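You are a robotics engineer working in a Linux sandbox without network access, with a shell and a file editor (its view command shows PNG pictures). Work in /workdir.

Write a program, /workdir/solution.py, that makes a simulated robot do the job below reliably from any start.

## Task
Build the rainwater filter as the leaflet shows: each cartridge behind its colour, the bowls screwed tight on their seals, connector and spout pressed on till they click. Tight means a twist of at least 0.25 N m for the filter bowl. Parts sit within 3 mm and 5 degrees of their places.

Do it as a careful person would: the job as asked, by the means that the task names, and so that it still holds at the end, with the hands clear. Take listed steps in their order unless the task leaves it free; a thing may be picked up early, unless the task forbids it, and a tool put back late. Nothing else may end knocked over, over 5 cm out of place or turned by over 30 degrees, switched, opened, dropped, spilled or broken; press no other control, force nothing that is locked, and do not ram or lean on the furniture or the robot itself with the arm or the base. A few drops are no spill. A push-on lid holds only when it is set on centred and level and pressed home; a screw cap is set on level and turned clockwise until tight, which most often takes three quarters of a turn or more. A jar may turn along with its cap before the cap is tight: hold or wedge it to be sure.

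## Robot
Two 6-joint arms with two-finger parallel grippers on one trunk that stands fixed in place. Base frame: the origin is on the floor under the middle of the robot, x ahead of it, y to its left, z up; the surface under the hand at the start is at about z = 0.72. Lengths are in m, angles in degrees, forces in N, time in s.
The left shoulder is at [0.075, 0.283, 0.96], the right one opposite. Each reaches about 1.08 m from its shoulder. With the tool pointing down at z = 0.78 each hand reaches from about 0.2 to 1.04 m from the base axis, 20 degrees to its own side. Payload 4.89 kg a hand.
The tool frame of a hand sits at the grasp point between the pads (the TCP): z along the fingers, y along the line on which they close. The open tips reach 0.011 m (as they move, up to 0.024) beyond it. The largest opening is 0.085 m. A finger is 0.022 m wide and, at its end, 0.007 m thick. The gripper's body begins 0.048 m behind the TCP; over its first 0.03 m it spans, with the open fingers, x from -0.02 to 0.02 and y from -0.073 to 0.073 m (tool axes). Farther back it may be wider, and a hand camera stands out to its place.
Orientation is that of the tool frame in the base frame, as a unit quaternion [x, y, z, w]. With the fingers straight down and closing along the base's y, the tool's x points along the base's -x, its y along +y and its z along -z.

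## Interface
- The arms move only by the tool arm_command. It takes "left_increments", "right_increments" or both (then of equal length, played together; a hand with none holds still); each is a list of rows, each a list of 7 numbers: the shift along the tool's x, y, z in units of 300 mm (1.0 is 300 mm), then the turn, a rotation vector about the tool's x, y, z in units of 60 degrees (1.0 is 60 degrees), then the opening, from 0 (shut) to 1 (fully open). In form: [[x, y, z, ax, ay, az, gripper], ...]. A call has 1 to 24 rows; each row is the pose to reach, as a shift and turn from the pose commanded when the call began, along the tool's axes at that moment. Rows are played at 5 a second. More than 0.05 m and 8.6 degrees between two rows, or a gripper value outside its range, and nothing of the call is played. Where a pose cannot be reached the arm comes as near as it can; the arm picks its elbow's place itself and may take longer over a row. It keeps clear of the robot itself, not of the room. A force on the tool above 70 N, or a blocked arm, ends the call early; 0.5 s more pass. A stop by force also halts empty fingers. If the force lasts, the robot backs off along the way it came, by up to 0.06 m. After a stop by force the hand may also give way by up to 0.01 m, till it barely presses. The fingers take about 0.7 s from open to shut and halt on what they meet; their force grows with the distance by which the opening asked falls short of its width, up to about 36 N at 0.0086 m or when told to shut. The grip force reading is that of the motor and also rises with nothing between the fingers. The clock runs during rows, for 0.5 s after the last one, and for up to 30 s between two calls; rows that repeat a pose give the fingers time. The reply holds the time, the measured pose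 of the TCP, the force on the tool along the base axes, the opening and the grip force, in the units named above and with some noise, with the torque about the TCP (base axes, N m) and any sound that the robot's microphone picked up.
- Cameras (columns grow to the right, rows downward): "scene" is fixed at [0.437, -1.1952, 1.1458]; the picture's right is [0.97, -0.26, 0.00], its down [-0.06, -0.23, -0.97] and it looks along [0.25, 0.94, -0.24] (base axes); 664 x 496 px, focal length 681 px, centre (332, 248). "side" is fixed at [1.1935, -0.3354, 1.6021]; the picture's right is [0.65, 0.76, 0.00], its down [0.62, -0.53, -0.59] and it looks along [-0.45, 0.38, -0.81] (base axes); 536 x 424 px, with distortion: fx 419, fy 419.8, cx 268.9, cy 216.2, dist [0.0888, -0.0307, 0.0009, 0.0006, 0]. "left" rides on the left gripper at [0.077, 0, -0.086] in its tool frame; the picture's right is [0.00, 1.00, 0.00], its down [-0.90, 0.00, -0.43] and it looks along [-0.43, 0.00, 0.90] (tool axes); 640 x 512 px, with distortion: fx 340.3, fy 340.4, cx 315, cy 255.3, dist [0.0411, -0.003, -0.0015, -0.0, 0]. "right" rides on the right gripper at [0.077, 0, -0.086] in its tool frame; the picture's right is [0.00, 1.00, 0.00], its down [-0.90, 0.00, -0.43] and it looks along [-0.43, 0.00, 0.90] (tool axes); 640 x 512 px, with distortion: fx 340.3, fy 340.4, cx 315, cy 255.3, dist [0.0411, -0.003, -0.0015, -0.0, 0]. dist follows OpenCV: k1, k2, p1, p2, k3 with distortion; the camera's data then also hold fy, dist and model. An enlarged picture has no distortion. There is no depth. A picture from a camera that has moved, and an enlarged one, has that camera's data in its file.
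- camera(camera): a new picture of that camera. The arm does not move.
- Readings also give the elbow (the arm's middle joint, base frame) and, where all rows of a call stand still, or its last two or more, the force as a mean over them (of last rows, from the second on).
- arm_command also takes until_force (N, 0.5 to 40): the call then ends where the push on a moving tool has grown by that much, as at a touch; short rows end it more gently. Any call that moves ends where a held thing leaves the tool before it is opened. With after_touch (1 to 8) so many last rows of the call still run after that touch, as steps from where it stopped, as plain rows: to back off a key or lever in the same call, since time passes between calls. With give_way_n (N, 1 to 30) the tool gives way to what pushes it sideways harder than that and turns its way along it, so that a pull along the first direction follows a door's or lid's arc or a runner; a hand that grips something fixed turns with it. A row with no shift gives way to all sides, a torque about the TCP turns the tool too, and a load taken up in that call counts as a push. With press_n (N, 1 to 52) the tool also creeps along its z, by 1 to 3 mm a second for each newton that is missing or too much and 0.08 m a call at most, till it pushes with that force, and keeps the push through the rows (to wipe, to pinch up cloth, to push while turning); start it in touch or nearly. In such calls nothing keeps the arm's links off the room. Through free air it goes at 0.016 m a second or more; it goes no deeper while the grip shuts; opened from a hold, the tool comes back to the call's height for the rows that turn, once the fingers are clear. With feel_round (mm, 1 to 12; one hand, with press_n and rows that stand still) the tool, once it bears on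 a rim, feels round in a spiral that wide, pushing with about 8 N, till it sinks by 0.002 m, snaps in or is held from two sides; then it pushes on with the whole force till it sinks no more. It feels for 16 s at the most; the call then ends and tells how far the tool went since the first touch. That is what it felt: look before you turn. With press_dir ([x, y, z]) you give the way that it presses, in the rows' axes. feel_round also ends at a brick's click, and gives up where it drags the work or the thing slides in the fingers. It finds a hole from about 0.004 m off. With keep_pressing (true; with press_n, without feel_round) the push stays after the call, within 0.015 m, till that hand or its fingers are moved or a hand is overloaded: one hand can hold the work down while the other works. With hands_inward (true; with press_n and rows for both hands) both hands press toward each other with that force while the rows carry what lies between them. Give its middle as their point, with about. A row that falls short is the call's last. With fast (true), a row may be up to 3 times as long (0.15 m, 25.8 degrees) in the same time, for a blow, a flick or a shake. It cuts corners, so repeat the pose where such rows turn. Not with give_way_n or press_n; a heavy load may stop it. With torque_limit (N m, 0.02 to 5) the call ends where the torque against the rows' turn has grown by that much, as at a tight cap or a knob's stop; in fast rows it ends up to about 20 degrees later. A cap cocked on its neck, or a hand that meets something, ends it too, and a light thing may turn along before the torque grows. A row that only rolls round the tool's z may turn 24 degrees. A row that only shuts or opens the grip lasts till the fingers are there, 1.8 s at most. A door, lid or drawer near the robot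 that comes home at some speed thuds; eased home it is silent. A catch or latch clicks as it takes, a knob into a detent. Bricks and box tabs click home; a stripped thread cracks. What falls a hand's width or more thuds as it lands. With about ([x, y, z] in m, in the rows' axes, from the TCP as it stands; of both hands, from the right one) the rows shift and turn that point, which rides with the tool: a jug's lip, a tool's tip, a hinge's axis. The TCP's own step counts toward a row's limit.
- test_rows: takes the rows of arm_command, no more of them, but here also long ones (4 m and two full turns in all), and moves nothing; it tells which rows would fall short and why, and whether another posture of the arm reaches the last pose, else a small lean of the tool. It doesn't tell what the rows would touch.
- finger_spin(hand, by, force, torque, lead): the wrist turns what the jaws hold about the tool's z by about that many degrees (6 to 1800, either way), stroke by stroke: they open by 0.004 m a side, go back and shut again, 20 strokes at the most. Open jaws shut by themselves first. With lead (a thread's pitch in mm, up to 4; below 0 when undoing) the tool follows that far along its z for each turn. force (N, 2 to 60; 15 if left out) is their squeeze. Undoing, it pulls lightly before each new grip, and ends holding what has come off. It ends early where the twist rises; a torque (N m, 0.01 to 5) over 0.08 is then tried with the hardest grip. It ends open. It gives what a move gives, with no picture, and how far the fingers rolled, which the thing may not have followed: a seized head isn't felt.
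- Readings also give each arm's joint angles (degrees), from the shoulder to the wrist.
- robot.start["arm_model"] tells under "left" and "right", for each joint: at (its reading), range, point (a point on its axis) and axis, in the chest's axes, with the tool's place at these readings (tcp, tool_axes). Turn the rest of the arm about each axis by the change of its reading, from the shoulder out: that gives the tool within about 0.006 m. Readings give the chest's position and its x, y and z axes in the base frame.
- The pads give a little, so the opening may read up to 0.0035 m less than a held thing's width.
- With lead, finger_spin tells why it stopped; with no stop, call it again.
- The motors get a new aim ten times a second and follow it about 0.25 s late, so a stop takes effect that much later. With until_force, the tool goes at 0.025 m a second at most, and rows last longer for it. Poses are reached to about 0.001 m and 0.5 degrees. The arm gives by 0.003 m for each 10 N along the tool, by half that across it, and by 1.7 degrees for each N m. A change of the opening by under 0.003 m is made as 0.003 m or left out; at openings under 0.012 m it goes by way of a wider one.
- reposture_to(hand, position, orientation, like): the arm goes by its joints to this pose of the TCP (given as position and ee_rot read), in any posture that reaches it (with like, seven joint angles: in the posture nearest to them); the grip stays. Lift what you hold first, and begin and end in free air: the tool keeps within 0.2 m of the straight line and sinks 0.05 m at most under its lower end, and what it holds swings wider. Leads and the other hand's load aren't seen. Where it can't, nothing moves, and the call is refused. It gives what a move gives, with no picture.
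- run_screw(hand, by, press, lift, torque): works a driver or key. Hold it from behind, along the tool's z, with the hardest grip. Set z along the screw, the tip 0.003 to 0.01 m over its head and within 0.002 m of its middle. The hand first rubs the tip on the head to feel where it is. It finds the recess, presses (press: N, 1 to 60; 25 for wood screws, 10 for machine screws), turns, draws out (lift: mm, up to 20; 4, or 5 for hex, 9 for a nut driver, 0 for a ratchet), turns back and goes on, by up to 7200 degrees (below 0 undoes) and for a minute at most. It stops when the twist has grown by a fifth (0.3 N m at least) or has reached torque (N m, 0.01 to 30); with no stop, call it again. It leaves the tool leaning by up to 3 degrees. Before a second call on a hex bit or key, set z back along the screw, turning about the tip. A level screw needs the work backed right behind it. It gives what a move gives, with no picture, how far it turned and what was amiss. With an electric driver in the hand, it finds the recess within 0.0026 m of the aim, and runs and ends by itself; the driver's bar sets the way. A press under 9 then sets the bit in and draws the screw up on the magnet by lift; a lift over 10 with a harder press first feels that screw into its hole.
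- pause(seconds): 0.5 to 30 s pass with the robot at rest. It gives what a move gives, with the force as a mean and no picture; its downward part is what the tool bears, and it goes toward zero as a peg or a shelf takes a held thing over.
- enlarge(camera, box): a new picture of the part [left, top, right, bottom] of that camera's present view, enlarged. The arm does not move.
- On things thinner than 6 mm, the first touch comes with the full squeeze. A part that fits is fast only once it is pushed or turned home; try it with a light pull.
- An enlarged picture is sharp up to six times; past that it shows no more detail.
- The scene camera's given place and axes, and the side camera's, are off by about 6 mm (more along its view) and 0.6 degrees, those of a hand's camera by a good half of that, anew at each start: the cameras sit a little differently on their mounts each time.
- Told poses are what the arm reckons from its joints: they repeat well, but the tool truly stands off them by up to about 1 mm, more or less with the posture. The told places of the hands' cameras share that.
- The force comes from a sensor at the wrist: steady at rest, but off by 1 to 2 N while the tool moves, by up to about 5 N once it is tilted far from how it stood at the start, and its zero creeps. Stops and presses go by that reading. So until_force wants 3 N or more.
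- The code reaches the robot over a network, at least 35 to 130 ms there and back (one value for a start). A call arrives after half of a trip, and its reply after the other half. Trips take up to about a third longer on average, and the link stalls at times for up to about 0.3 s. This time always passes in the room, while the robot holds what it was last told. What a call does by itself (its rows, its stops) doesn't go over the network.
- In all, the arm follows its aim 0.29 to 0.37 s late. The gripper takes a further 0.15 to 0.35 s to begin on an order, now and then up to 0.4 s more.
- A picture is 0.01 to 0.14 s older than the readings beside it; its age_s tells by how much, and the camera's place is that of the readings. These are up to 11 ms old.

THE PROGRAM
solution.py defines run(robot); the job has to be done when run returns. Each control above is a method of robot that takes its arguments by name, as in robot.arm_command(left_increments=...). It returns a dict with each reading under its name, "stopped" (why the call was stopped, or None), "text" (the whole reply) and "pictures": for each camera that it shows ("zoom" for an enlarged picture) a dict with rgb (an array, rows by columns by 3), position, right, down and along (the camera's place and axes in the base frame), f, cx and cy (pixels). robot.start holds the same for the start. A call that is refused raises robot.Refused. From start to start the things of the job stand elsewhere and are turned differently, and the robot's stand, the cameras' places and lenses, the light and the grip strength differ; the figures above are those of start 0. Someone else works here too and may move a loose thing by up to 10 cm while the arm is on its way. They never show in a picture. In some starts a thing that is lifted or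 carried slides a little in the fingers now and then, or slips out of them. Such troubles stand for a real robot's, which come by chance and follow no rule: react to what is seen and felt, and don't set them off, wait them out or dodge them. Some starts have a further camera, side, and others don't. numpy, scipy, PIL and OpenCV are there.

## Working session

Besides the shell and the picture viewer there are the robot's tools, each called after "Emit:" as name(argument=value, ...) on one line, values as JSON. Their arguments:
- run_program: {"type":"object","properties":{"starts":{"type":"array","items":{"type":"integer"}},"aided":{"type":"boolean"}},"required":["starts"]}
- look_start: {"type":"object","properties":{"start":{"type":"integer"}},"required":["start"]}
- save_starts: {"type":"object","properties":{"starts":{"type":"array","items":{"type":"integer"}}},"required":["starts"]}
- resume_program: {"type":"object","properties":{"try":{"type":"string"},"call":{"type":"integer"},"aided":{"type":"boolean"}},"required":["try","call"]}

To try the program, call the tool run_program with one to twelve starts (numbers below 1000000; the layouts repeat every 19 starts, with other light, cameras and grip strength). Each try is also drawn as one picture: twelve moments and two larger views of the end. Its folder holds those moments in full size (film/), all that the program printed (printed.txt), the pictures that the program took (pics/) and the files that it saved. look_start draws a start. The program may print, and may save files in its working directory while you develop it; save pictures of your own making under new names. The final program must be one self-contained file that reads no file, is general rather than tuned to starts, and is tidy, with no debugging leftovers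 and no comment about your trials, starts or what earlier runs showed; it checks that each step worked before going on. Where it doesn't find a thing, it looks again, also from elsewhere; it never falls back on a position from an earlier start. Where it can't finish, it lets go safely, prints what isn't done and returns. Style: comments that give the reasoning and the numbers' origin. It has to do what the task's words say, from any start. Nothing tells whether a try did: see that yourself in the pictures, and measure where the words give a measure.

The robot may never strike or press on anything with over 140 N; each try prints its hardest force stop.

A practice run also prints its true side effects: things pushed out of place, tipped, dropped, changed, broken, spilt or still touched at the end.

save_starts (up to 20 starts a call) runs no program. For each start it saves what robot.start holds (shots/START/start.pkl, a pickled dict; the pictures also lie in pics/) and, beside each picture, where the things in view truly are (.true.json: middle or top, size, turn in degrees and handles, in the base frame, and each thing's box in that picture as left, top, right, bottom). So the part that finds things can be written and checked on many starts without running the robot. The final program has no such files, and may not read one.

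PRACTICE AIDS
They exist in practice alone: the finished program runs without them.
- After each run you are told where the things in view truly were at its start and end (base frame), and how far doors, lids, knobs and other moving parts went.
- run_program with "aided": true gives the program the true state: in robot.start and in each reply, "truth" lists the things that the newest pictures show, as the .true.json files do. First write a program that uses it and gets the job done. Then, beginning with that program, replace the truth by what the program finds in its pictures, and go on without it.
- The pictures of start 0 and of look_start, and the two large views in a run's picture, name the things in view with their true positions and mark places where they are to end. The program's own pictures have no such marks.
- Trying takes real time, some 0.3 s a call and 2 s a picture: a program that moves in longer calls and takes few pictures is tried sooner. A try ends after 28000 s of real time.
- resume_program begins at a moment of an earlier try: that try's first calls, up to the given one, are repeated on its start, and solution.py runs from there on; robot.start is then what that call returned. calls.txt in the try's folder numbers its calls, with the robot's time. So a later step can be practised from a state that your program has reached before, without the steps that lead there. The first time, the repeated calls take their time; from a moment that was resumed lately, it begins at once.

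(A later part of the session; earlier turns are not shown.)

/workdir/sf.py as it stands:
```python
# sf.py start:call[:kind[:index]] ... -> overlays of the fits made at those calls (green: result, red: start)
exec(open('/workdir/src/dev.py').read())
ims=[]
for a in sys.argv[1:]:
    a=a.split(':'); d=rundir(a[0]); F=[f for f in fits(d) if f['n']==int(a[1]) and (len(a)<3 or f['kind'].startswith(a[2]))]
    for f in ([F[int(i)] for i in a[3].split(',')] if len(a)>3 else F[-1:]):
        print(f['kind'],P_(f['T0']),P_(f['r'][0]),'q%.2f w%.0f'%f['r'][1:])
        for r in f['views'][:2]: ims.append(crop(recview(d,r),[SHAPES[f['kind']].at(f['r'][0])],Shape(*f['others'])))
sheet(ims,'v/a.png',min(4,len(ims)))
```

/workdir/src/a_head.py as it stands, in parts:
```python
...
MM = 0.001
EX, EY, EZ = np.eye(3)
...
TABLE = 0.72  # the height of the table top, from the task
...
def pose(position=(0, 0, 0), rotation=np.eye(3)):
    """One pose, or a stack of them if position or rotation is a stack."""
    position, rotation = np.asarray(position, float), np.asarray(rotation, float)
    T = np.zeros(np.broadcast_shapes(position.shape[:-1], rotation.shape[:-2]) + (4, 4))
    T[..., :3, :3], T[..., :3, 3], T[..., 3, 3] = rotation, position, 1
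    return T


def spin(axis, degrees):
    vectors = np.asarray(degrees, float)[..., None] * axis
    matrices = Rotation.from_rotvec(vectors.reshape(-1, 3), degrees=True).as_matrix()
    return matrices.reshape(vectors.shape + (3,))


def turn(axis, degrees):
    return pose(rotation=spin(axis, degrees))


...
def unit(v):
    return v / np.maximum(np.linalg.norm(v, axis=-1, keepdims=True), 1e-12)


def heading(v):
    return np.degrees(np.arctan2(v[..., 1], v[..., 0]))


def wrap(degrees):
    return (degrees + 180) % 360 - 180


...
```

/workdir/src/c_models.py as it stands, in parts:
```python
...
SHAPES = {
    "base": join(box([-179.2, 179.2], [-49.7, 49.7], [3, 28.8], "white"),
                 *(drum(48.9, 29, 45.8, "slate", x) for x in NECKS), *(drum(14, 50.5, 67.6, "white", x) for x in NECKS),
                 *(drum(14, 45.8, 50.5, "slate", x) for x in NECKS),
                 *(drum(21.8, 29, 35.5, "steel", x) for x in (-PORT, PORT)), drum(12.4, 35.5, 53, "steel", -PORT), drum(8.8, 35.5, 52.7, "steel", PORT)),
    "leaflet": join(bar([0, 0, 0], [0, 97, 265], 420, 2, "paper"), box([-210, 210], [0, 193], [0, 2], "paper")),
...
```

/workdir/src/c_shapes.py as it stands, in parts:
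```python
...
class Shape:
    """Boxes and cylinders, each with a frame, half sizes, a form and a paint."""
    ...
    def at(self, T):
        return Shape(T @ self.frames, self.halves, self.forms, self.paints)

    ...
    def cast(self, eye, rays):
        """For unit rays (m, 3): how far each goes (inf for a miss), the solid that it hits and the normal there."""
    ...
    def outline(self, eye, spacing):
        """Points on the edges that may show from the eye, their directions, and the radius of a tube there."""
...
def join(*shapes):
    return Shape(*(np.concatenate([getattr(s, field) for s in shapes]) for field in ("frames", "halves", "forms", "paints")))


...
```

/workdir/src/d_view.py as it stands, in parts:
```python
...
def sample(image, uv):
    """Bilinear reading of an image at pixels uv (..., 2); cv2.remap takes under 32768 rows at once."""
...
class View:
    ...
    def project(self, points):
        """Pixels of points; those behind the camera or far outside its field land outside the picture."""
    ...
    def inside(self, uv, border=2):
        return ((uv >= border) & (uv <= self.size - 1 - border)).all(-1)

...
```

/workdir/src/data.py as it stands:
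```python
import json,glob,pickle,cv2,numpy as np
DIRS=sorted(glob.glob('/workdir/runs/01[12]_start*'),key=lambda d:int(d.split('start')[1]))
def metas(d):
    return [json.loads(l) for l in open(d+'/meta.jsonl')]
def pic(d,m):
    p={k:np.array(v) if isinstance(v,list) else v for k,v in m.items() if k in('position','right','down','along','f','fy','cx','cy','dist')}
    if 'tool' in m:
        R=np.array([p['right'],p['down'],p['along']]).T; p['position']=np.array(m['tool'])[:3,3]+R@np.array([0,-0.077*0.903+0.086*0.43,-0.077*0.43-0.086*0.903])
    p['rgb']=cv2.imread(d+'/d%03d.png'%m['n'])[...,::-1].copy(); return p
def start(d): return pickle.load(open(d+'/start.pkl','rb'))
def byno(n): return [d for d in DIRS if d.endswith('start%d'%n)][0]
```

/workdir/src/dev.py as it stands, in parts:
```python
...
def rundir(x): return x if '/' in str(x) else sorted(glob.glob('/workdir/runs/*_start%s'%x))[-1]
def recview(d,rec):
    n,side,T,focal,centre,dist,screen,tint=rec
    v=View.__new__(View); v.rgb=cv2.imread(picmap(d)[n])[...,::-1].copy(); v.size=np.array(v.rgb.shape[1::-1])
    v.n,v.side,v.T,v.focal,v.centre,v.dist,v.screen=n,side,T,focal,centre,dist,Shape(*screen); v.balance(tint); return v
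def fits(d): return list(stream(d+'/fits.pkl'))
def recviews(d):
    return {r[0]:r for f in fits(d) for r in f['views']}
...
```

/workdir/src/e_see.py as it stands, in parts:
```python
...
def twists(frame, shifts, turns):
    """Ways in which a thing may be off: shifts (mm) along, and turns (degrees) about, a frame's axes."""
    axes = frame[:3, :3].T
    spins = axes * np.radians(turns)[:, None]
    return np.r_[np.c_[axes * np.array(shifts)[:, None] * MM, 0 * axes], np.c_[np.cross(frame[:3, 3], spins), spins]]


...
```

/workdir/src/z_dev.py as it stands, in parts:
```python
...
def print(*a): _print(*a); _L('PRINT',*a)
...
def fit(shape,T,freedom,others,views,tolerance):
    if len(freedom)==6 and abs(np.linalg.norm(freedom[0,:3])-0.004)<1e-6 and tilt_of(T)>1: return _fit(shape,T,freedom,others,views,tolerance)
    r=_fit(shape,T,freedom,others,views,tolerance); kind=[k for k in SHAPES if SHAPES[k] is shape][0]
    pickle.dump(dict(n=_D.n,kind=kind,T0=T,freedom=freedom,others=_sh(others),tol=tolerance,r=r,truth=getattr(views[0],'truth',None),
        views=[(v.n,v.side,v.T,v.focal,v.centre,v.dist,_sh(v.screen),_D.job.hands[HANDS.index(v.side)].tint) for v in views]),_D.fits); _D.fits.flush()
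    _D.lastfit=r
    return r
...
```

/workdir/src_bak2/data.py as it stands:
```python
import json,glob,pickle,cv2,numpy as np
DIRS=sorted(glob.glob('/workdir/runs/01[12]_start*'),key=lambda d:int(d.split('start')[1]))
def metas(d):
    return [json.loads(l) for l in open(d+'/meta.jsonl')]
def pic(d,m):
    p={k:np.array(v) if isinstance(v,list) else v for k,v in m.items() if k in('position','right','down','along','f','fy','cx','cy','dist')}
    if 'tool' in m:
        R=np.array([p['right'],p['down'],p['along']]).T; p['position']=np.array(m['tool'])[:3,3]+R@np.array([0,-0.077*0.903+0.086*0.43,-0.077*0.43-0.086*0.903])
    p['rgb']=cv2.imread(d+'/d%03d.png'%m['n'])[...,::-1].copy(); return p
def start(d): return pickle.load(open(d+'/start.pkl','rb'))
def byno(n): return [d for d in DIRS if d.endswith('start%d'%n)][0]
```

Emit:
run_program(starts=[192,193,196,197,203,206], aided=true)

```text
start 192: the program ran to its end; ended at 781 s after 414 calls; force stops 0; side effects: none; picture: runs/025_start192/film.png
truly, at the start (base frame, m): filter base middle [0.579, 0.418, 0.754], turned 130.0 degrees; bowl seal middle [0.643, 0.138, 0.735], turned -46.0 degrees; white cartridge middle [0.53, 0.65, 0.77], turned -17.0 degrees; bowl seal middle [0.705, 0.197, 0.735], turned -46.0 degrees; blue cartridge middle [0.337, 0.547, 0.77], turned -31.0 degrees; bowl seal middle [0.766, 0.255, 0.735], turned -46.0 degrees; black cartridge middle [0.409, 0.625, 0.77], turned 35.0 degrees; filter bowl middle [0.258, 0.611, 0.78], turned -21.0 degrees; filter bowl middle [0.3, 0.699, 0.78], turned -39.0 degrees; filter bowl middle [0.434, 0.748, 0.78], turned -64.0 degrees; hose connector middle [0.899, 0.163, 0.748], turned 99.0 degrees; swivel spout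 middle [0.828, 0.357, 0.798], turned -27.0 degrees; seal rest middle [0.705, 0.197, 0.726], turned 44.0 degrees
truly, at the end (base frame, m): filter base middle [0.579, 0.418, 0.754], turned 130.0 degrees; bowl seal middle [0.578, 0.418, 0.752], turned -21.0 degrees; white cartridge middle [0.636, 0.349, 0.818], turned -52.0 degrees; bowl seal middle [0.521, 0.486, 0.752], turned -7.0 degrees; blue cartridge middle [0.578, 0.418, 0.818], turned -66.0 degrees; bowl seal middle [0.637, 0.349, 0.752], turned -44.0 degrees; black cartridge middle [0.521, 0.486, 0.818], turned 14.0 degrees; filter bowl middle [0.521, 0.487, 0.815], turned -62.0 degrees; filter bowl middle [0.579, 0.418, 0.815], turned -110.0 degrees; filter bowl middle [0.637, 0.349, 0.815], turned -121.0 degrees; hose connector middle [0.679, 0.298, 0.783], turned 94.0 degrees; swivel spout middle [0.462, 0.556, 0.822], turned 132.0 degrees
the filter is built

start 193: the program ran to its end; ended at 876 s after 433 calls; force stops 0; side effects: none; picture: runs/025_start193/film.png
truly, at the start (base frame, m): filter base middle [0.766, 0.06, 0.754], turned -14.0 degrees; bowl seal middle [0.622, -0.268, 0.735], turned -95.0 degrees; white cartridge middle [0.869, 0.208, 0.77], turned 22.0 degrees; bowl seal middle [0.707, -0.275, 0.735], turned -95.0 degrees; blue cartridge middle [0.7, 0.287, 0.77], turned -20.0 degrees; bowl seal middle [0.792, -0.281, 0.735], turned -95.0 degrees; black cartridge middle [0.767, 0.292, 0.77], turned -67.0 degrees; filter bowl middle [0.603, 0.341, 0.78], turned -123.0 degrees; filter bowl middle [0.732, 0.382, 0.78], turned -126.0 degrees; filter bowl middle [0.942, 0.357, 0.78], turned -84.0 degrees; hose connector middle [0.806, -0.455,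 0.748], turned -127.0 degrees; swivel spout middle [0.915, -0.271, 0.735], turned -178.0 degrees; seal rest middle [0.707, -0.275, 0.726], turned -5.0 degrees; spout stand middle [0.892, -0.24, 0.735], turned -97.0 degrees
truly, at the end (base frame, m): filter base middle [0.764, 0.06, 0.754], turned -13.0 degrees; bowl seal middle [0.851, 0.039, 0.752], turned -125.0 degrees; white cartridge middle [0.676, 0.08, 0.818], turned 8.0 degrees; bowl seal middle [0.676, 0.081, 0.752], turned -64.0 degrees; blue cartridge middle [0.763, 0.06, 0.818], turned -33.0 degrees; bowl seal middle [0.764, 0.06, 0.752], turned -65.0 degrees; black cartridge middle [0.851, 0.038, 0.818], turned -80.0 degrees; filter bowl middle [0.764, 0.06, 0.815], turned -142.0 degrees; filter bowl middle [0.676, 0.08, 0.815], turned -160.0 degrees; filter bowl middle [0.851, 0.039, 0.815], turned -103.0 degrees; hose connector middle [0.612, 0.096, 0.783], turned -96.0 degrees; swivel spout middle [0.939, 0.016, 0.822], turned -18.0 degrees
the filter is built

start 196: the program ran to its end; ended at 870 s after 434 calls; force stops 0; side effects: none; picture: runs/025_start196/film.png
truly, at the start (base frame, m): filter base middle [0.688, -0.062, 0.754], turned -107.0 degrees; bowl seal middle [0.644, -0.318, 0.735], turned -92.0 degrees; white cartridge middle [0.939, 0.123, 0.77], turned -90.0 degrees; bowl seal middle [0.729, -0.321, 0.735], turned -92.0 degrees; blue cartridge middle [0.6, 0.199, 0.77], turned -94.0 degrees; bowl seal middle [0.814, -0.324, 0.735], turned -92.0 degrees; black cartridge middle [0.725, 0.169, 0.77], turned -82.0 degrees; filter bowl middle [0.651, 0.322, 0.78], turned -150.0 degrees; filter bowl middle [0.75, 0.309, 0.78], turned -115.0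 degrees; filter bowl middle [0.876, 0.322, 0.78], turned -81.0 degrees; hose connector middle [0.986, -0.372, 0.748], turned -155.0 degrees; swivel spout middle [0.887, -0.225, 0.728], turned 36.0 degrees; seal rest middle [0.729, -0.321, 0.726], turned -2.0 degrees; spout stand middle [0.893, -0.206, 0.735], turned -92.0 degrees
truly, at the end (base frame, m): filter base middle [0.686, -0.061, 0.754], turned -109.0 degrees; bowl seal middle [0.715, 0.025, 0.752], turned -74.0 degrees; white cartridge middle [0.714, 0.025, 0.818], turned -94.0 degrees; bowl seal middle [0.687, -0.06, 0.752], turned -70.0 degrees; blue cartridge middle [0.686, -0.06, 0.818], turned -111.0 degrees; bowl seal middle [0.658, -0.146, 0.752], turned -87.0 degrees; black cartridge middle [0.657, -0.146, 0.818], turned -100.0 degrees; filter bowl middle [0.657, -0.146, 0.815], turned 171.0 degrees; filter bowl middle [0.715, 0.025, 0.815], turned -143.0 degrees; filter bowl middle [0.686, -0.061, 0.815], turned -121.0 degrees; hose connector middle [0.736, 0.087, 0.783], turned 141.0 degrees; swivel spout middle [0.629, -0.232, 0.822], turned -108.0 degrees
the filter is built

start 197: the program ran to its end; ended at 992 s after 506 calls; force stops 0; side effects: none; picture: runs/025_start197/film.png
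truly, at the start (base frame, m): filter base middle [0.797, -0.128, 0.754], turned -5.0 degrees; bowl seal middle [0.663, -0.358, 0.735], turned -97.0 degrees; white cartridge middle [0.868, 0.131, 0.77], turned -80.0 degrees; bowl seal middle [0.748, -0.368, 0.735], turned -97.0 degrees; blue cartridge middle [0.817, 0.057, 0.77], turned -128.0 degrees; bowl seal middle [0.832, -0.378, 0.735], turned -97.0 degrees; black cartridge middle [0.748, 0.197, 0.77], turned -85.0 degrees; filter bowl middle [0.668, 0.254, 0.78], turned 158.0 degrees; filter bowl middle [0.776, 0.327, 0.78], turned -109.0 degrees; filter bowl middle [0.904, 0.334, 0.78], turned -1.0 degrees; hose connector middle [0.826, -0.476, 0.748], turned 170.0 degrees; swivel spout middle [0.901, -0.299, 0.728], turned 2.0 degrees; seal rest middle [0.748, -0.368, 0.726], turned -7.0 degrees; spout stand middle [0.922, -0.267, 0.735], turned -97.0 degrees
truly, at the end (base frame, m): filter base middle [0.795, -0.126, 0.754], turned -5.0 degrees; bowl seal middle [0.885, -0.135, 0.752], turned -88.0 degrees; white cartridge middle [0.706, -0.118, 0.818], turned -101.0 degrees; bowl seal middle [0.795, -0.127, 0.752], turned -74.0 degrees; blue cartridge middle [0.795, -0.127, 0.818], turned -148.0 degrees; bowl seal middle [0.705, -0.119, 0.752], turned -71.0 degrees; black cartridge middle [0.884, -0.135, 0.818], turned -105.0 degrees; filter bowl middle [0.885, -0.134, 0.815], turned 115.0 degrees; filter bowl middle [0.705, -0.118, 0.815], turned -148.0 degrees; filter bowl middle [0.795, -0.126, 0.815], turned -44.0 degrees; hose connector middle [0.64, -0.113, 0.783], turned -165.0 degrees; swivel spout middle [0.974, -0.146, 0.822], turned -13.0 degrees
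bowl: stopped in row 13 (left hand): the arm was blocked; the commanded pose is now the measured one
bowl: stopped in row 3 (left hand): the arm was blocked; the commanded pose is now the measured one
bowl: it slipped out of the fingers
spout: the base is not where it was
the base is not to be seen
the filter is built

start 203: the program ran to its end; ended at 837 s after 436 calls; force stops 0; side effects: none; picture: runs/025_start203/film.png
truly, at the start (base frame, m): filter base middle [0.761, 0.008, 0.754], turned 176.0 degrees; bowl seal middle [0.6, -0.271, 0.735], turned -81.0 degrees; white cartridge middle [0.844, 0.276, 0.77], turned -103.0 degrees; bowl seal middle [0.684, -0.258, 0.735], turned -81.0 degrees; blue cartridge middle [0.714, 0.196, 0.77], turned -90.0 degrees; bowl seal middle [0.768, -0.245, 0.735], turned -81.0 degrees; black cartridge middle [0.702, 0.121, 0.77], turned -62.0 degrees; filter bowl middle [0.621, 0.373, 0.78], turned -71.0 degrees; filter bowl middle [0.728, 0.385, 0.78], turned -78.0 degrees; filter bowl middle [0.965, 0.299, 0.78], turned -72.0 degrees; hose connector middle [0.853, -0.369, 0.748], turned -170.0 degrees; swivel spout middle [0.869, -0.214, 0.734], turned 11.0 degrees; seal rest middle [0.684, -0.258, 0.726], turned 9.0 degrees
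truly, at the end (base frame, m): filter base middle [0.76, 0.009, 0.754], turned 176.0 degrees; bowl seal middle [0.759, 0.009, 0.752], turned -54.0 degrees; white cartridge middle [0.849, 0.002, 0.818], turned -123.0 degrees; bowl seal middle [0.85, 0.002, 0.752], turned -69.0 degrees; blue cartridge middle [0.759, 0.009, 0.818], turned -94.0 degrees; bowl seal middle [0.669, 0.015, 0.752], turned -53.0 degrees; black cartridge middle [0.67, 0.016, 0.818], turned -66.0 degrees; filter bowl middle [0.76, 0.009, 0.815], turned -112.0 degrees; filter bowl middle [0.67, 0.015, 0.815], turned -122.0 degrees; filter bowl middle [0.849, 0.002, 0.815], turned -97.0 degrees; hose connector middle [0.915, -0.003, 0.783], turned -83.0 degrees; swivel spout middle [0.58, 0.026, 0.822], turned 166.0 degrees
the filter is built

start 206: the program ran to its end; ended at 904 s after 467 calls; force stops 0; side effects: none; picture: runs/025_start206/film.png
truly, at the start (base frame, m): filter base middle [0.678, -0.034, 0.754], turned -73.0 degrees; bowl seal middle [0.618, -0.323, 0.735], turned -94.0 degrees; white cartridge middle [0.846, 0.166, 0.77], turned -64.0 degrees; bowl seal middle [0.703, -0.329, 0.735], turned -94.0 degrees; blue cartridge middle [0.637, 0.191, 0.77], turned -83.0 degrees; bowl seal middle [0.788, -0.334, 0.735], turned -94.0 degrees; black cartridge middle [0.746, 0.256, 0.77], turned -156.0 degrees; filter bowl middle [0.642, 0.301, 0.78], turned -99.0 degrees; filter bowl middle [0.775, 0.34, 0.78], turned -90.0 degrees; filter bowl middle [0.869, 0.32, 0.78], turned -122.0 degrees; hose connector middle [0.905, -0.441, 0.748], turned -116.0 degrees; swivel spout middle [0.796, -0.16, 0.745], turned 78.0 degrees; seal rest middle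 [0.703, -0.329, 0.726], turned -4.0 degrees; spout stand middle [0.834, -0.138, 0.735], turned -86.0 degrees
truly, at the end (base frame, m): filter base middle [0.677, -0.033, 0.754], turned -73.0 degrees; bowl seal middle [0.703, -0.118, 0.752], turned -77.0 degrees; white cartridge middle [0.651, 0.053, 0.818], turned -77.0 degrees; bowl seal middle [0.651, 0.054, 0.752], turned -47.0 degrees; blue cartridge middle [0.677, -0.033, 0.818], turned -97.0 degrees; bowl seal middle [0.678, -0.033, 0.752], turned -80.0 degrees; black cartridge middle [0.702, -0.119, 0.818], turned 161.0 degrees; filter bowl middle [0.703, -0.119, 0.815], turned -135.0 degrees; filter bowl middle [0.651, 0.054, 0.815], turned -116.0 degrees; filter bowl middle [0.677, -0.033, 0.815], turned -160.0 degrees; hose connector middle [0.632, 0.117, 0.783], turned -24.0 degrees; swivel spout middle [0.73, -0.205, 0.822], turned -71.0 degrees
seal: it slipped out of the fingers
bowl: it slipped out of the fingers
spout: it lies otherwise than was thought
the filter is built
```

```bash
cd /workdir; for s in 203 197 193; do echo "== $s"; d=runs/025_start$s; n=$(grep -n "way slide" $d/log.txt | tail -1 | cut -d: -f1); tail -n +$n $d/log.txt | grep -vE "\. camera|\. enlarge" | sed -E 's/ +/ /g; s/\[ /[/g; s/stopped in row.*TOUCH.*/TOUCH/' | cut -c1-150 | tail -n +14 | head -60; done
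```

```text
== 203
 403 772 . r 1 (855.8 -259.7 749.1|h103.1 t157.6) w22.0 F [0.9 1.1 0.6] Tz-0.04 
 404 773 . r 1 (855.8 -259.7 749.1|h103.1 t157.6) w21.7 F [0.8 1.1 0.7] Tz-0.05 
 405 775 . r 6 (856.0 -260.0 789.4|h103.1 t157.5) w21.7 F [0.6 0.6 -2.2] Tz-0.07 
 406 780 . r 22 (624.4 -109.3 909.2|h-159.4 t123.7) w21.7 F [0.6 0.9 -1.4] Tz-0.09 
 407 785 . r 21 (595.6 34.8 814.9|h-61.1 t105.2) w21.7 F [-1.4 -0.4 -0.4] Tz0.25 
 408 785 refine base [408] rating 0.66 moved [0.1 1.3 -0.1] (759.3 9.7 720.0|h176.0 t0.0) err [-0.7 0.7 1.3] yaw -0.0 tilt 0.0
 408 785 refine base [408] rating 0.66 moved [0.1 1.3 -0.1] (759.3 9.7 720.0|h176.0 t0.0) err [-0.7 0.7 1.3] yaw -0.0 tilt 0.0
 408 785 refine base [408, 385] rating 0.70 moved [0.1 -0.2 -0.3] (759.3 9.4 719.7|h175.8 t0.0) err [-0.7 0.4 1. ] yaw -0.2 tilt 0.0
 409 785 hold spout q0.56 w144 moved [0.2 -0.4 -0.4] (603.9 18.8 793.4|h-164.3 t0.1) err [0.7 -4.7 -0.6] yaw 13.7 tilt 1.0
 410 787 . r 3 (595.6 36.3 803.3|h-61.1 t105.2) w21.7 F [-0.7 -0.2 0.2] Tz0.15 
 411 788 . r 4 (595.6 36.2 798.1|h-61.1 t105.2) w21.7 F [-0.6 -0.1 0.1] Tz0.13 
 412 790 . r 6 {'until_force': 4} (595.6 36.2 788.7|h-61.3 t105.2) w21.7 F [-0.3 -0.4 -0.3] Tz0.12 
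 413 793 . r 10 {'press_n': 11} (595.9 36.8 778.1|h-61.7 t104.9) w21.7 F [-3.2 -2.8 12.7] Tz0.11 
 414 794 . r 5 {'press_n': 1} (595.9 36.6 778.4|h-61.5 t105.2) w21.7 F [-1. -0.6 0.9] Tz0.17 
 415 796 . r 1 (595.9 36.6 778.4|h-61.5 t105.2) w27.6 F [-0.5 -0.2 0. ] Tz0.13 
 416 796 . r 1 (595.9 36.6 778.4|h-61.4 t105.0) w27.6 F [-0.9 0. 0.3] Tz0.15 
 417 799 . r 8 (564.0 96.5 797.5|h-61.5 t105.2) w27.6 F [-0.9 0.2 0.1] Tz0.12 
 418 804 . r 21 (585.7 9.9 921.3|h-140.5 t179.9) w85.3 F [-0.4 -0.1 0.2] Tz-0.02 
 419 804 refine spout [419] rating 0.40 moved [-1. -0.5 0.3] (602.7 20.2 759.0|h-163.8 t0.0) err [-0.5 -6.6 1.9] yaw 14.2 tilt 0.0
 419 804 refine spout [419] rating 0.40 moved [-2.3 -1.4 0.3] (601.5 19.4 759.0|h-163.0 t0.0) err [-1.6 -7.7 1.9] yaw 15.0 tilt 0.0
 419 804 PLAN spout (601.5 19.4 759.0|h-163.0 t0.0) right cost 124 grip (2.2 -10.2 61.9|h-78.0 t145.0) way twist final
 420 806 . r 6 (585.6 10.1 1000.1|h-140.5 t179.8) w85.3 F [-0.1 0.2 0. ] Tz-0.03 
 421 810 . r 18 (568.5 78.5 903.0|h119.0 t145.0) w22.3 F [-0.5 -0.1 -0.1] Tz0.05 
 422 810 refine spout [422] rating 0.44 moved [1.3 3.3 0. ] (602.8 22.7 759.0|h-162.9 t0.0) err [-0.3 -4.4 1.9] yaw 15.1 tilt 0.0
 422 810 refine spout [422] rating 0.46 moved [1.6 3.2 0. ] (603.1 22.6 759.0|h-162.9 t0.0) err [-0. -4.5 1.9] yaw 15.1 tilt 0.0
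 422 810 refine spout [422, 419] rating 0.42 moved [0.8 -1.3 0. ] (603.9 21.3 759.0|h-163.5 t0.0) err [0.7 -5.5 1.9] yaw 14.5 tilt 0.0
 423 813 . r 6 (586.7 53.0 857.5|h118.4 t145.2) w22.3 F [-0.3 0.4 0.4] Tz0.02 
 424 813 refine spout [424] rating 0.43 moved [-1.9 2.3 -0. ] (602.0 23.7 759.0|h-163.3 t0.0) err [-1.1 -3.3 1.9] yaw 14.7 tilt 0.0
 424 813 refine spout [424] rating 0.41 moved [-2.7 3.5 -0. ] (601.2 24.8 759.0|h-163.3 t0.0) err [-1.9 -2.2 1.9] yaw 14.7 tilt 0.0
 424 813 refine spout [424, 422, 419] rating 0.35 moved [1. -1.2 0. ] (603.0 22.5 759.0|h-164.6 t0.0) err [-0.3 -3.9 1.9] yaw 13.4 tilt 0.0
 425 814 . r 3 (587.4 52.2 853.5|h117.5 t145.2) w22.3 F [0. 0.4 -0.1] Tz0.00 
 426 818 . r 13 {'until_force': 4} (597.9 32.0 820.7|h117.5 t145.2) w22.3 F [-0.3 0.8 -0.5] Tz0.01 
 428 819 . r 1 (597.9 32.0 820.6|h116.9 t145.1) w8.1 F [-0.5 0.3 -0.2] Tz0.05 
 429 820 . r 1 (597.9 32.0 820.7|h116.9 t145.1) w8.1 F [0. 0. -0.1] Tz0.02 
 430 823 . r 10 (601.5 33.3 820.9|h97.9 t145.1) w8.1 F [0.4 0.8 -0.7] Tz0.00 
 431 826 . r 14 {'press_n': 28} (601.7 33.8 819.0|h97.6 t144.4) w8.1 F [-3.7 -4. 27.6] Tz-0.05 heard: snap
 432 828 . r 5 {'press_n': 1} (601.4 33.3 819.1|h97.7 t144.8) w8.1 F [-0.7 0.1 2.5] Tz-0.06 
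 433 829 . r 1 (602.0 33.3 818.0|h98.2 t144.9) w14.9 F [-0.1 0.3 -0.4] Tz0.00 
 434 830 . r 1 (602.0 33.3 818.1|h98.2 t144.9) w14.9 F [-0.1 0.3 -0.6] Tz0.00 
 435 832 . r 8 (596.4 73.0 875.8|h98.2 t144.9) w14.9 F [0.1 0.6 -0.9] Tz-0.04 
 435 832 DONE spout 0 err [-0.4 -3.5 -1.3] yaw 9.8 tilt 0.0
 436 837 . r 22 (417.6 -449.9 1148.8|h179.8 t169.8) w14.9 F [-0.9 -0.3 0.2] Tz0.01 
 436 837 PRINT the filter is built
 436 837 END real 1422 cpu 56
== 197
 476 938 . r 20 (941.0 -200.0 876.1|h-126.7 t175.3) w8.1 F [-0.6 0.1 -1.3] Tz-0.04 stops so far: 2
 477 942 . r 19 (947.8 -139.7 887.0|h-5.4 t171.8) w8.1 F [-0.4 0.2 -1.4] Tz-0.04 stops so far: 2
 478 942 refine base [478] rating 0.74 moved [1.9 -0.9 0.1] (796.2 -126.5 719.9|h-5.0 t0.0) err [1.2 -0.5 1.2] yaw 0.0 tilt 0.0
 478 942 refine base [478] rating 0.74 moved [1.9 -0.9 0.1] (796.2 -126.5 719.9|h-5.0 t0.0) err [1.2 -0.5 1.2] yaw 0.0 tilt 0.0
 479 942 hold spout q0.18 w57 moved [0. 0. 0.] (950.3 -139.8 792.7|h-5.2 t0.2) err [0.3 0.9 -0.3] yaw 0.8 tilt 0.0
 480 944 . r 3 (949.5 -139.9 875.0|h-5.5 t171.8) w8.1 F [-0.7 0.4 -1.3] Tz-0.02 stops so far: 2
 481 945 . r 3 (949.1 -139.8 870.2|h-4.9 t171.7) w8.1 F [0.2 0.5 -1.2] Tz-0.04 stops so far: 2
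 482 947 . r 6 {'until_force': 4} (949.2 -139.9 861.4|h-4.9 t171.7) w8.1 F [-0.9 0.6 -1.1] Tz-0.04 stops so far: 2
 483 950 . r 10 {'press_n': 11} (949.0 -139.8 850.3|h-5.1 t171.6) w8.1 F [-2.8 0.2 10.8] Tz-0.03 stops so far: 2
 484 951 . r 5 {'press_n': 1} (949.2 -139.8 850.6|h-5.1 t171.7) w8.1 F [-1. 0.7 0.1] Tz-0.04 stops so far: 2
 485 953 . r 1 (949.2 -139.8 850.6|h-4.9 t172.1) w14.5 F [-1. 0.6 0. ] Tz-0.03 stops so far: 2
 486 954 . r 1 (949.2 -139.8 850.6|h-4.9 t172.1) w14.5 F [-1.3 0.5 -0.2] Tz-0.03 stops so far: 2
 487 956 . r 8 (940.1 -138.7 919.7|h-4.9 t172.1) w14.5 F [-0.5 0.5 -0.5] Tz-0.06 stops so far: 2
 488 959 . r 13 (941.7 -144.5 918.6|h-94.8 t171.2) w85.3 F [-0.1 -0.1 0. ] Tz-0.02 stops so far: 2
 489 962 . r 12 (940.7 -149.3 917.3|h-163.1 t169.8) w85.3 F [-0.8 0.5 -1.1] Tz-0.05 stops so far: 2
 490 962 refine spout [490] rating 0.41 moved [-1.6 0.2 0.1] (950.0 -139.8 759.0|h-3.6 t0.0) err [-0.8 1.6 1.9] yaw 1.4 tilt 0.0
 490 962 refine spout [490] rating 0.45 moved [-1.6 0.2 0.1] (950.0 -139.8 759.0|h-1.1 t0.0) err [-0.8 2.7 1.9] yaw 3.9 tilt 0.0
 490 962 PLAN spout (950.0 -139.8 759.0|h-1.1 t0.0) right cost 155 grip (-0.0 -16.7 58.7|h-90.0 t135.0) way twist final
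 491 966 . r 14 (948.5 -227.2 888.6|h-91.3 t135.0) w21.5 F [0.9 1.5 -3.4] Tz0.02 stops so far: 2
 492 966 refine spout [492] rating 0.44 moved [0.7 -3.5 0. ] (950.7 -143.3 759.0|h-1.3 t0.0) err [-0.1 -0.8 1.9] yaw 3.7 tilt 0.0
 492 966 refine spout [492] rating 0.44 moved [0.6 -3.9 0. ] (950.6 -143.7 759.0|h-1.2 t0.0) err [-0.2 -1.2 1.9] yaw 3.8 tilt 0.0
 492 966 refine spout [492, 490] rating 0.41 moved [-0.4 3.1 0. ] (950.3 -140.1 759.0|h0.9 t0.0) err [-0.5 3.3 1.9] yaw 5.9 tilt 0.0
 493 968 . r 6 (950.7 -188.3 849.4|h-89.2 t134.9) w21.5 F [-0.3 1.2 -3.7] Tz-0.09 stops so far: 2
 494 968 refine spout [494] rating 0.37 moved [0.7 -3.6 0. ] (951.0 -143.7 759.0|h1.1 t0.0) err [0.2 -0.2 1.9] yaw 6.1 tilt 0.0
 494 968 refine spout [494] rating 0.38 moved [0.7 -3.8 0. ] (951.0 -144.0 759.0|h1.1 t0.0) err [0.2 -0.5 1.9] yaw 6.1 tilt 0.0
 494 968 refine spout [494, 492, 490] rating 0.34 moved [-0.1 2.6 -0. ] (950.9 -141.3 759.0|h2.8 t0.0) err [0. 2.8 1.9] yaw 7.8 tilt 0.0
 495 970 . r 3 (953.4 -186.6 846.2|h-87.8 t135.1) w21.5 F [0.1 0.5 -3.1] Tz-0.06 stops so far: 2
 496 973 . r 13 {'until_force': 4} (951.7 -156.5 815.7|h-87.6 t135.1) w21.5 F [0.7 0.7 -3.3] Tz0.00 stops so far: 2
 498 975 . r 1 (951.6 -156.6 816.0|h-86.8 t134.7) w8.1 F [0.3 0.7 -2.4] Tz-0.03 stops so far: 2
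 499 976 . r 1 (951.6 -156.6 816.0|h-86.8 t134.7) w8.1 F [0.6 0.7 -2.3] Tz-0.01 stops so far: 2
 500 978 . r 6 (949.6 -156.3 815.9|h-95.0 t135.0) w8.1 F [0.3 1.4 -3.8] Tz-0.02 stops so far: 2
 501 981 . r 14 {'press_n': 28} (949.5 -156.5 813.7|h-94.5 t133.8) w8.1 F [-7.7 1.3 29. ] Tz0.05 heard: snap | stops so far: 2
 502 983 . r 5 {'press_n': 1} (949.4 -156.3 813.9|h-95.1 t134.6) w8.1 F [-0.2 0.7 0.6] Tz-0.06 stops so far: 2
 503 984 . r 1 (949.4 -156.2 811.8|h-94.8 t135.0) w14.8 F [0.2 0.8 -3.2] Tz-0.05 stops so far: 2
 504 985 . r 1 (949.5 -156.2 811.9|h-94.7 t135.0) w14.8 F [0. 1. -3.5] Tz-0.08 stops so far: 2
 505 987 . r 8 (945.2 -205.2 861.8|h-94.7 t135.0) w14.8 F [0. 1.9 -3.4] Tz-0.12 stops so far: 2
 505 987 DONE spout 0 err [1.7 3.9 -1.2] yaw 8.0 tilt 0.0
 506 992 . r 22 (419.6 -449.4 1149.7|h-180.0 t170.1) w14.8 F [-0.4 0.7 -1.2] Tz-0.02 stops so far: 2
 506 992 PRINT the filter is built
 506 992 END real 1619 cpu 119
== 193
 403 822 . r 1 (886.7 -243.9 830.8|h-122.9 t156.1) w8.1 F [0.5 0.5 0.9] Tz0.02 
 404 824 . r 6 (887.6 -243.8 870.9|h-122.8 t156.2) w8.1 F [0.5 0.4 -0.2] Tz0.01 
 405 828 . r 13 (908.1 25.7 891.4|h167.1 t156.3) w8.1 F [0.6 -0.1 -0.3] Tz-0.01 
 406 828 refine base [406] rating 0.51 moved [-0.1 -0.5 0.2] (762.8 59.4 719.9|h-13.0 t0.0) err [-1.2 -0.6 1.2] yaw 0.0 tilt 0.0
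 406 828 refine base [406] rating 0.50 moved [-0.1 -0.5 0.2] (762.7 59.4 719.9|h-13.0 t0.0) err [-1.3 -0.6 1.2] yaw 0.0 tilt 0.0
 406 828 refine base [406, 360] rating 0.68 moved [0.1 0.5 -0.2] (762.9 59.8 719.7|h-13.3 t0.0) err [-1.1 -0.2 1. ] yaw -0.3 tilt 0.0
 407 828 hold spout q0.64 w13 moved [0. 0. 0.] (913.9 24.3 792.6|h-13.0 t0.2) err [-0.3 0.9 -0.5] yaw 2.0 tilt 0.0
 408 830 . r 3 (908.1 25.8 879.4|h167.0 t156.3) w8.1 F [-0.1 -0.3 -0.7] Tz0.02 
 409 831 . r 3 (908.1 25.8 874.6|h167.1 t156.3) w8.1 F [0.2 0. -0.3] Tz0.00 
 410 833 . r 6 {'until_force': 4} (909.0 25.1 865.0|h166.5 t156.1) w8.1 F [0.4 -0.7 -0.6] Tz0.03 
 411 836 . r 10 {'press_n': 11} (909.2 25.4 854.6|h166.4 t155.9) w8.1 F [-0.4 -0.8 10.4] Tz-0.02 
 412 838 . r 5 {'press_n': 1} (909.0 25.4 854.7|h166.5 t156.0) w8.1 F [0.6 -0.2 0.6] Tz-0.02 
 413 839 . r 1 (909.0 25.4 854.7|h166.5 t156.0) w13.5 F [0.1 0.3 0.3] Tz-0.02 
 414 840 . r 1 (909.0 25.4 854.8|h166.5 t156.0) w13.5 F [0.3 0. 0.2] Tz0.00 
 415 842 . r 8 (881.2 31.9 918.3|h166.5 t156.0) w13.5 F [0.4 0.3 -0.7] Tz-0.04 
 416 845 . r 9 (890.5 3.5 911.6|h-152.9 t159.8) w84.8 F [0.3 0.4 0.4] Tz-0.01 
 417 845 refine spout [417] rating 0.44 moved [-1.9 -0.8 0.3] (912.8 23.2 759.0|h-14.6 t0.0) err [-2.8 0.1 1.9] yaw 0.4 tilt 0.0
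 417 845 refine spout [417] rating 0.43 moved [-2.1 -0.9 0.3] (912.6 23.2 759.0|h-14.7 t0.0) err [-3. 0.1 1.9] yaw 0.3 tilt 0.0
 417 845 PLAN spout (912.8 23.2 759.0|h-14.6 t0.0) right cost 124 grip (2.8 -13.3 61.4|h-78.0 t145.0) way twist final
 418 848 . r 12 (909.7 -47.5 902.5|h-92.5 t144.7) w22.7 F [0.3 1.5 1.2] Tz0.06 
 419 848 refine spout [419] rating 0.49 moved [1.7 -2.2 0. ] (914.5 21.0 759.0|h-14.6 t0.0) err [-1.1 -2.1 1.9] yaw 0.4 tilt 0.0
 419 848 refine spout [419] rating 0.51 moved [1.7 -2.8 0. ] (914.5 20.4 759.0|h-14.8 t0.0) err [-1.1 -2.8 1.9] yaw 0.2 tilt 0.0
 419 848 refine spout [419, 417] rating 0.39 moved [-0.1 2.4 0. ] (914.4 22.8 759.0|h-13.6 t0.0) err [-1.1 0.1 1.9] yaw 1.4 tilt 0.0
 420 851 . r 6 (913.7 -16.7 857.1|h-91.7 t145.0) w22.7 F [0.2 1.3 1.1] Tz0.07 
 421 851 refine spout [421] rating 0.49 moved [0.3 -2.6 0. ] (914.8 20.2 759.0|h-13.4 t0.0) err [-0.7 -2.5 1.9] yaw 1.6 tilt 0.0
 421 851 refine spout [421] rating 0.46 moved [0.2 -3.1 0. ] (914.6 19.6 759.0|h-13.4 t0.0) err [-0.8 -3. 1.9] yaw 1.6 tilt 0.0
 421 851 refine spout [421, 419, 417] rating 0.37 moved [-0.2 0.9 0. ] (914.6 21.0 759.0|h-11.2 t0.0) err [-0.7 -0.6 1.9] yaw 3.8 tilt 0.0
 422 852 . r 3 (914.5 -15.4 853.1|h-89.0 t144.8) w22.7 F [0.4 0.7 0.9] Tz0.09 
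 423 856 . r 13 {'until_force': 4} (915.1 8.8 818.7|h-89.0 t144.8) w22.7 F [0.1 1.1 1.6] Tz0.07 
 425 858 . r 1 (915.0 8.7 818.9|h-88.7 t145.0) w8.1 F [0.4 0.6 1.7] Tz0.05 
 426 859 . r 1 (915.0 8.7 818.9|h-88.7 t145.0) w8.1 F [0.9 0.6 2. ] Tz0.09 
 427 860 . r 3 (914.6 8.5 818.9|h-91.0 t145.0) w8.1 F [0.4 0.8 0.9] Tz0.09 
 428 864 . r 14 {'press_n': 28} (915.2 8.2 813.4|h-90.8 t143.8) w8.1 F [-2.7 -0.2 26.8] Tz0.14 heard: snap
 429 865 . r 5 {'press_n': 1} (915.1 8.4 813.5|h-91.3 t144.7) w8.1 F [4. 1. 1.2] Tz0.01 
 430 867 . r 1 (914.0 8.9 814.0|h-91.4 t145.2) w13.5 F [-0.1 1.2 1.1] Tz0.04 
 431 868 . r 1 (914.0 8.8 814.0|h-91.4 t145.2) w13.5 F [-0.2 1.4 0.8] Tz0.04 
 432 870 . r 8 (913.5 -31.2 871.3|h-91.4 t145.2) w13.5 F [0.6 1.4 0.4] Tz0.08 
 432 870 DONE spout 0 err [-0.7 2.5 -1.4] yaw 4.7 tilt 0.0
 433 876 . r 24 (418.7 -450.3 1146.3|h180.0 t169.8) w13.5 F [-0.2 0.4 0.3] Tz0.00 
 433 876 PRINT the filter is built
 433 876 END real 1441 cpu 104
```

```bash
cd /workdir; python3 sf.py 197:490:spout:0,2 203:419:spout:0 193:417:spout:0; grep -n "spout" src/c_models.py; grep -A12 "def spout" src/c_models.py
```

```text
21:def spout_shape():
42:    "spout": spout_shape(),
def spout_shape():
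    bend = np.radians(np.linspace(0, 180, 9))
    arch = np.c_[27.6 * (1 - np.cos(bend)), 0 * bend, 100.2 + 27.6 * np.sin(bend)]
    return join(drum(10, -0.1, 0, "hole"), drum(22.4, 0, 31.5, "chrome"), drum(21.9, 31.5, 32, "grey"), drum(18.7, 32, 33, "chrome"),
                tube(np.r_[[[0, 0, 33]], arch, [arch[-1] - 4 * EZ]], 8.5, "chrome"))


SHAPES = {
    "base": join(box([-179.2, 179.2], [-49.7, 49.7], [3, 28.8], "white"),
                 *(drum(48.9, 29, 45.8, "slate", x) for x in NECKS), *(drum(14, 50.5, 67.6, "white", x) for x in NECKS),
                 *(drum(14, 45.8, 50.5, "slate", x) for x in NECKS),
                 *(drum(21.8, 29, 35.5, "steel", x) for x in (-PORT, PORT)), drum(12.4, 35.5, 53, "steel", -PORT), drum(8.8, 35.5, 52.7, "steel", PORT)),
    "leaflet": join(bar([0, 0, 0], [0, 97, 265], 420, 2, "paper"), box([-210, 210], [0, 193], [0, 2], "paper")),Traceback (most recent call last):
  File "/workdir/sf.py", line 6, in <module>
    for f in ([F[int(i)] for i in a[3].split(',')] if len(a)>3 else F[-1:]):
               ~^^^^^^^^
IndexError: list index out of range
```

View /workdir/v/a.png

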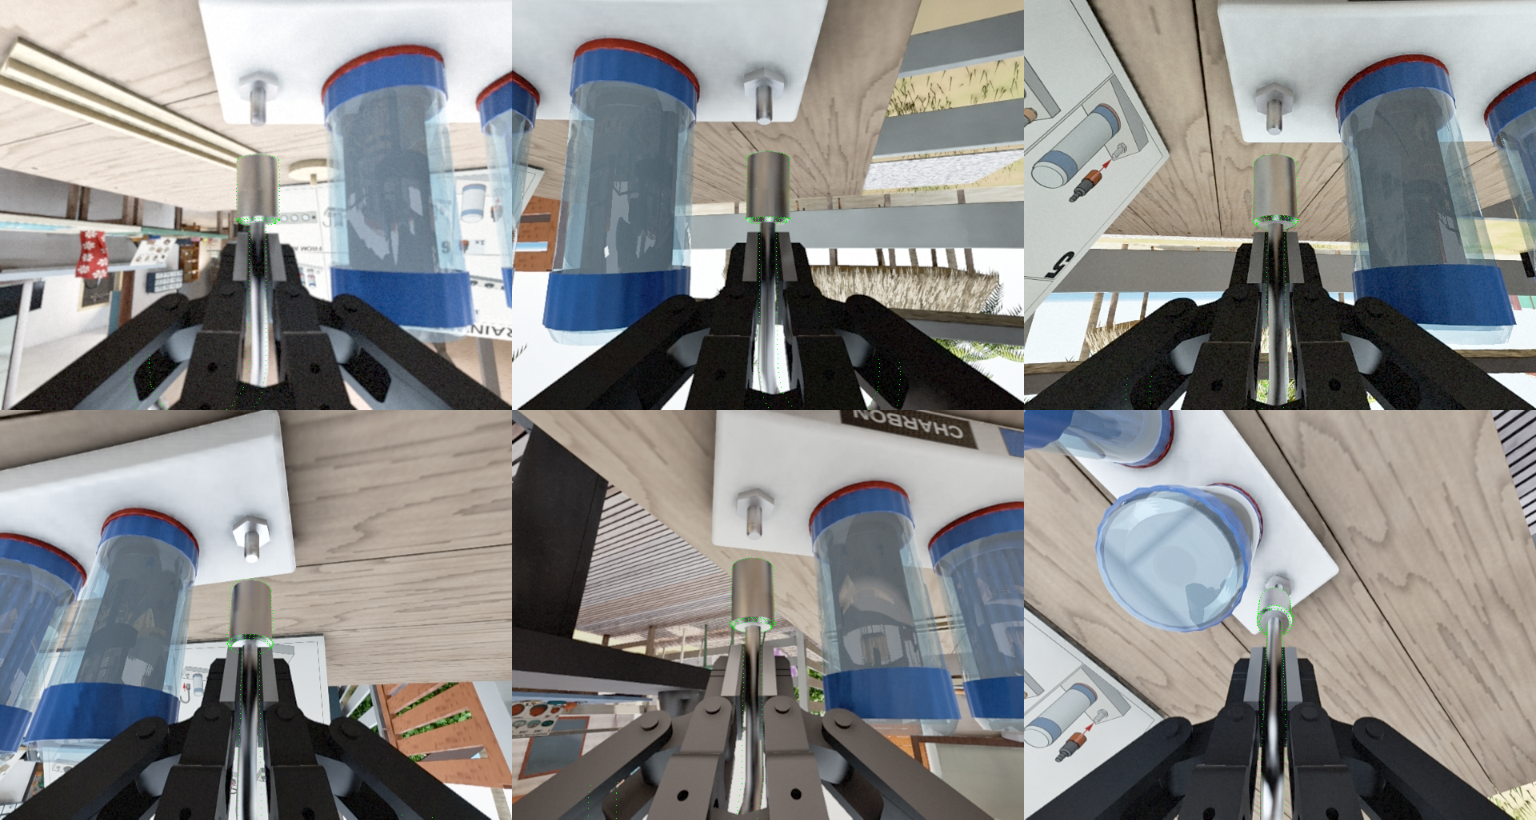

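```bash
cd /workdir; python3 sf.py 197:490:spout:0,1 203:419:spout:0 193:417:spout:0
```

```text
spout (951.6 -140.0 759.0|h-5.0 t0.0) (950.0 -139.8 759.0|h-3.6 t0.0) q0.41 w189
spout (951.6 -140.0 759.0|h-5.0 t0.0) (950.0 -139.8 759.0|h-1.1 t0.0) q0.45 w185
spout (603.7 20.8 759.0|h-164.2 t0.0) (602.7 20.2 759.0|h-163.8 t0.0) q0.40 w287
spout (914.7 24.0 759.0|h-13.3 t0.0) (912.8 23.2 759.0|h-14.6 t0.0) q0.44 w274
```

View /workdir/v/a.png

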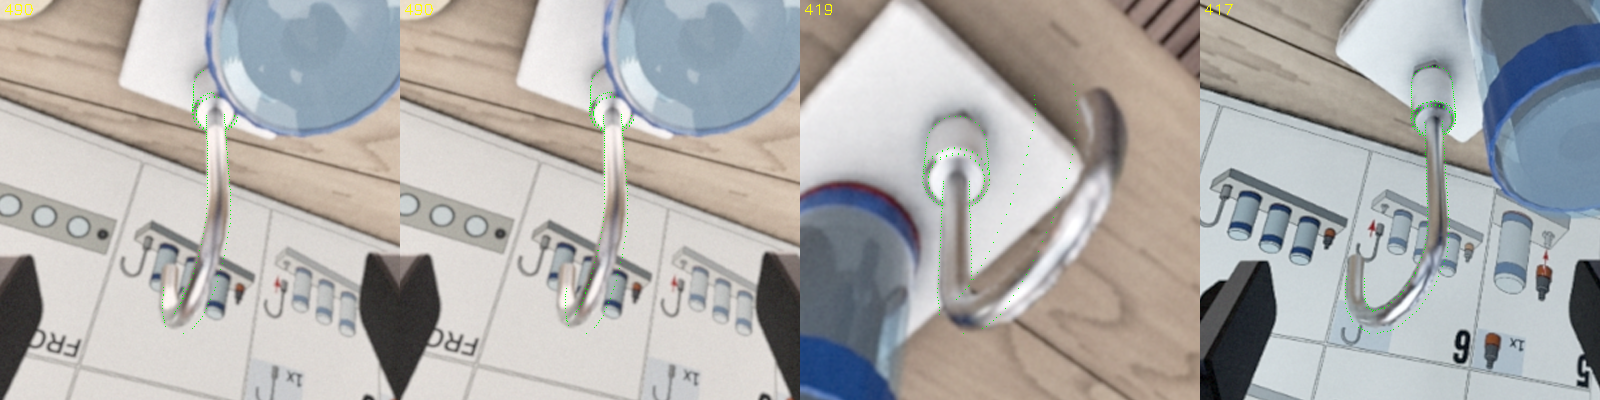

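```bash
cd /workdir; cat > /tmp/h2.py <<'E'
exec(open('/workdir/src/dev.py').read())
import re
sh=SHAPES['spout']
def grad_score(T,v,others):
    P,t,r=sh[4:].at(T).outline(v.eye,0.002)
    side=unit(np.cross(t,P-v.eye)); sc=[]
    for s in(-1,1):
        Q=P+s*side*r[:,None]; dd=np.linalg.norm(Q-v.eye,axis=1); ok=(join(sh.at(T),others,v.screen).cast(v.eye,(Q-v.eye)/dd[:,None])[0]>dd-0.005)&v.inside(v.project(Q),4)
        e=side*0.7*MM
        g=np.linalg.norm(sample(v.tones,v.project(Q+e))-sample(v.tones,v.project(Q-e)),axis=-1)
        sc.append(np.minimum(g[ok],0.5))
    return np.concatenate(sc).mean()
for s in (192,193,196,197,203,206):
    d=rundir(s); F=fits(d); R=recviews(d); log=open(d+'/log.txt').read()
    n=int(re.findall(r'(\d+) +\d+ PLAN spout.*way twist',log)[-1])
    f=[f for f in F if f['n']==n and f['kind']=='spout'][0]; v=recview(d,R[n]); others=Shape(*f['others'])
    t=[t for t in f['truth'] if 'swivel' in t['name']][0]
    T0=pose([*f['T0'][:2,3],TABLE+0.0365],spin(EZ,t['yaw']))
    res=[]
    for a in range(-24,25,4):
        T,q,w=fit(sh,T0@turn(EZ,a),twists(T0,(1.5,1.5,0.7),(0,0,5)),others,[v],3*MM); res.append((q,wrap(heading(T[:3,0])-t['yaw']),(T[:3,3]-T0[:3,3])*1e3,T))
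    b=max(res,key=lambda r:r[0])
    print(s,n,'best q%.2f yaw %.1f'%b[:2],b[2],' all',' '.join('%.0f:%.2f'%(r[1],r[0]) for r in res))
    A=np.arange(-24,24.1,0.5); T1=pose(b[3][:3,3],T0[:3,:3]); sc=np.array([grad_score(T1@turn(EZ,a),v,others) for a in A]); print('     grad',A[sc.argmax()],(sc[::4]*100).round().astype(int))
E
python3 /tmp/h2.py
```

```text
192 397 best q0.57 yaw -0.7 [ 0.13  0.01 -0.02]  all -24:0.51 -20:0.51 -16:0.51 -5:0.54 -2:0.56 -2:0.56 -1:0.57 0:0.56 3:0.54 12:0.52 16:0.52 20:0.53 24:0.53
     grad -0.5 [25 25 26 26 28 29 31 30 28 30 30 34 36 32 31 32 33 34 31 30 30 31 31 30 29]
193 417 best q0.46 yaw -1.0 [ 0.09  0.28 -0.02]  all -24:0.36 -19:0.37 -16:0.37 -9:0.40 -2:0.45 -1:0.46 -0:0.46 0:0.46 1:0.45 10:0.37 15:0.37 21:0.37 24:0.37
     grad -1.0 [25 25 24 26 27 25 27 26 27 29 31 34 33 27 25 24 25 27 26 24 24 26 26 25 25]
196 417 best q0.58 yaw -1.4 [-0.3  -0.27 -0.07]  all -24:0.53 -20:0.53 -16:0.54 -10:0.54 -3:0.57 -1:0.58 -1:0.58 1:0.58 2:0.58 12:0.53 16:0.53 20:0.53 24:0.53
     grad 0.0 [27 28 27 27 27 28 31 30 30 29 30 30 34 30 31 31 29 30 31 29 26 25 25 24 24]
197 490 best q0.46 yaw 6.6 [-0.29  0.4  -0.04]  all -23:0.37 -20:0.37 -16:0.37 -10:0.38 -7:0.41 -3:0.39 4:0.45 6:0.46 7:0.46 8:0.44 16:0.41 20:0.41 24:0.41
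     grad -0.5 [24 24 24 24 24 25 25 26 27 26 28 30 31 30 25 29 29 28 29 29 27 27 27 27 26]
203 419 best q0.46 yaw -0.7 [-0.44 -0.12 -0.03]  all -24:0.39 -20:0.38 -16:0.38 -4:0.45 -2:0.46 -1:0.46 0:0.46 1:0.45 2:0.45 13:0.39 16:0.39 20:0.37 23:0.39
     grad 0.5 [23 23 23 23 24 26 28 27 26 26 28 28 35 32 28 29 29 32 31 28 27 27 27 27 27]
206 450 best q0.62 yaw 1.2 [ 0.31  0.56 -0.  ]  all -23:0.57 -20:0.57 -15:0.56 -9:0.58 -4:0.61 -2:0.62 -0:0.61 1:0.62 2:0.62 5:0.61 14:0.56 20:0.55 24:0.54
     grad 0.0 [27 29 29 28 29 30 28 28 28 29 31 31 33 29 28 27 26 28 27 27 27 25 25 24 23]
```

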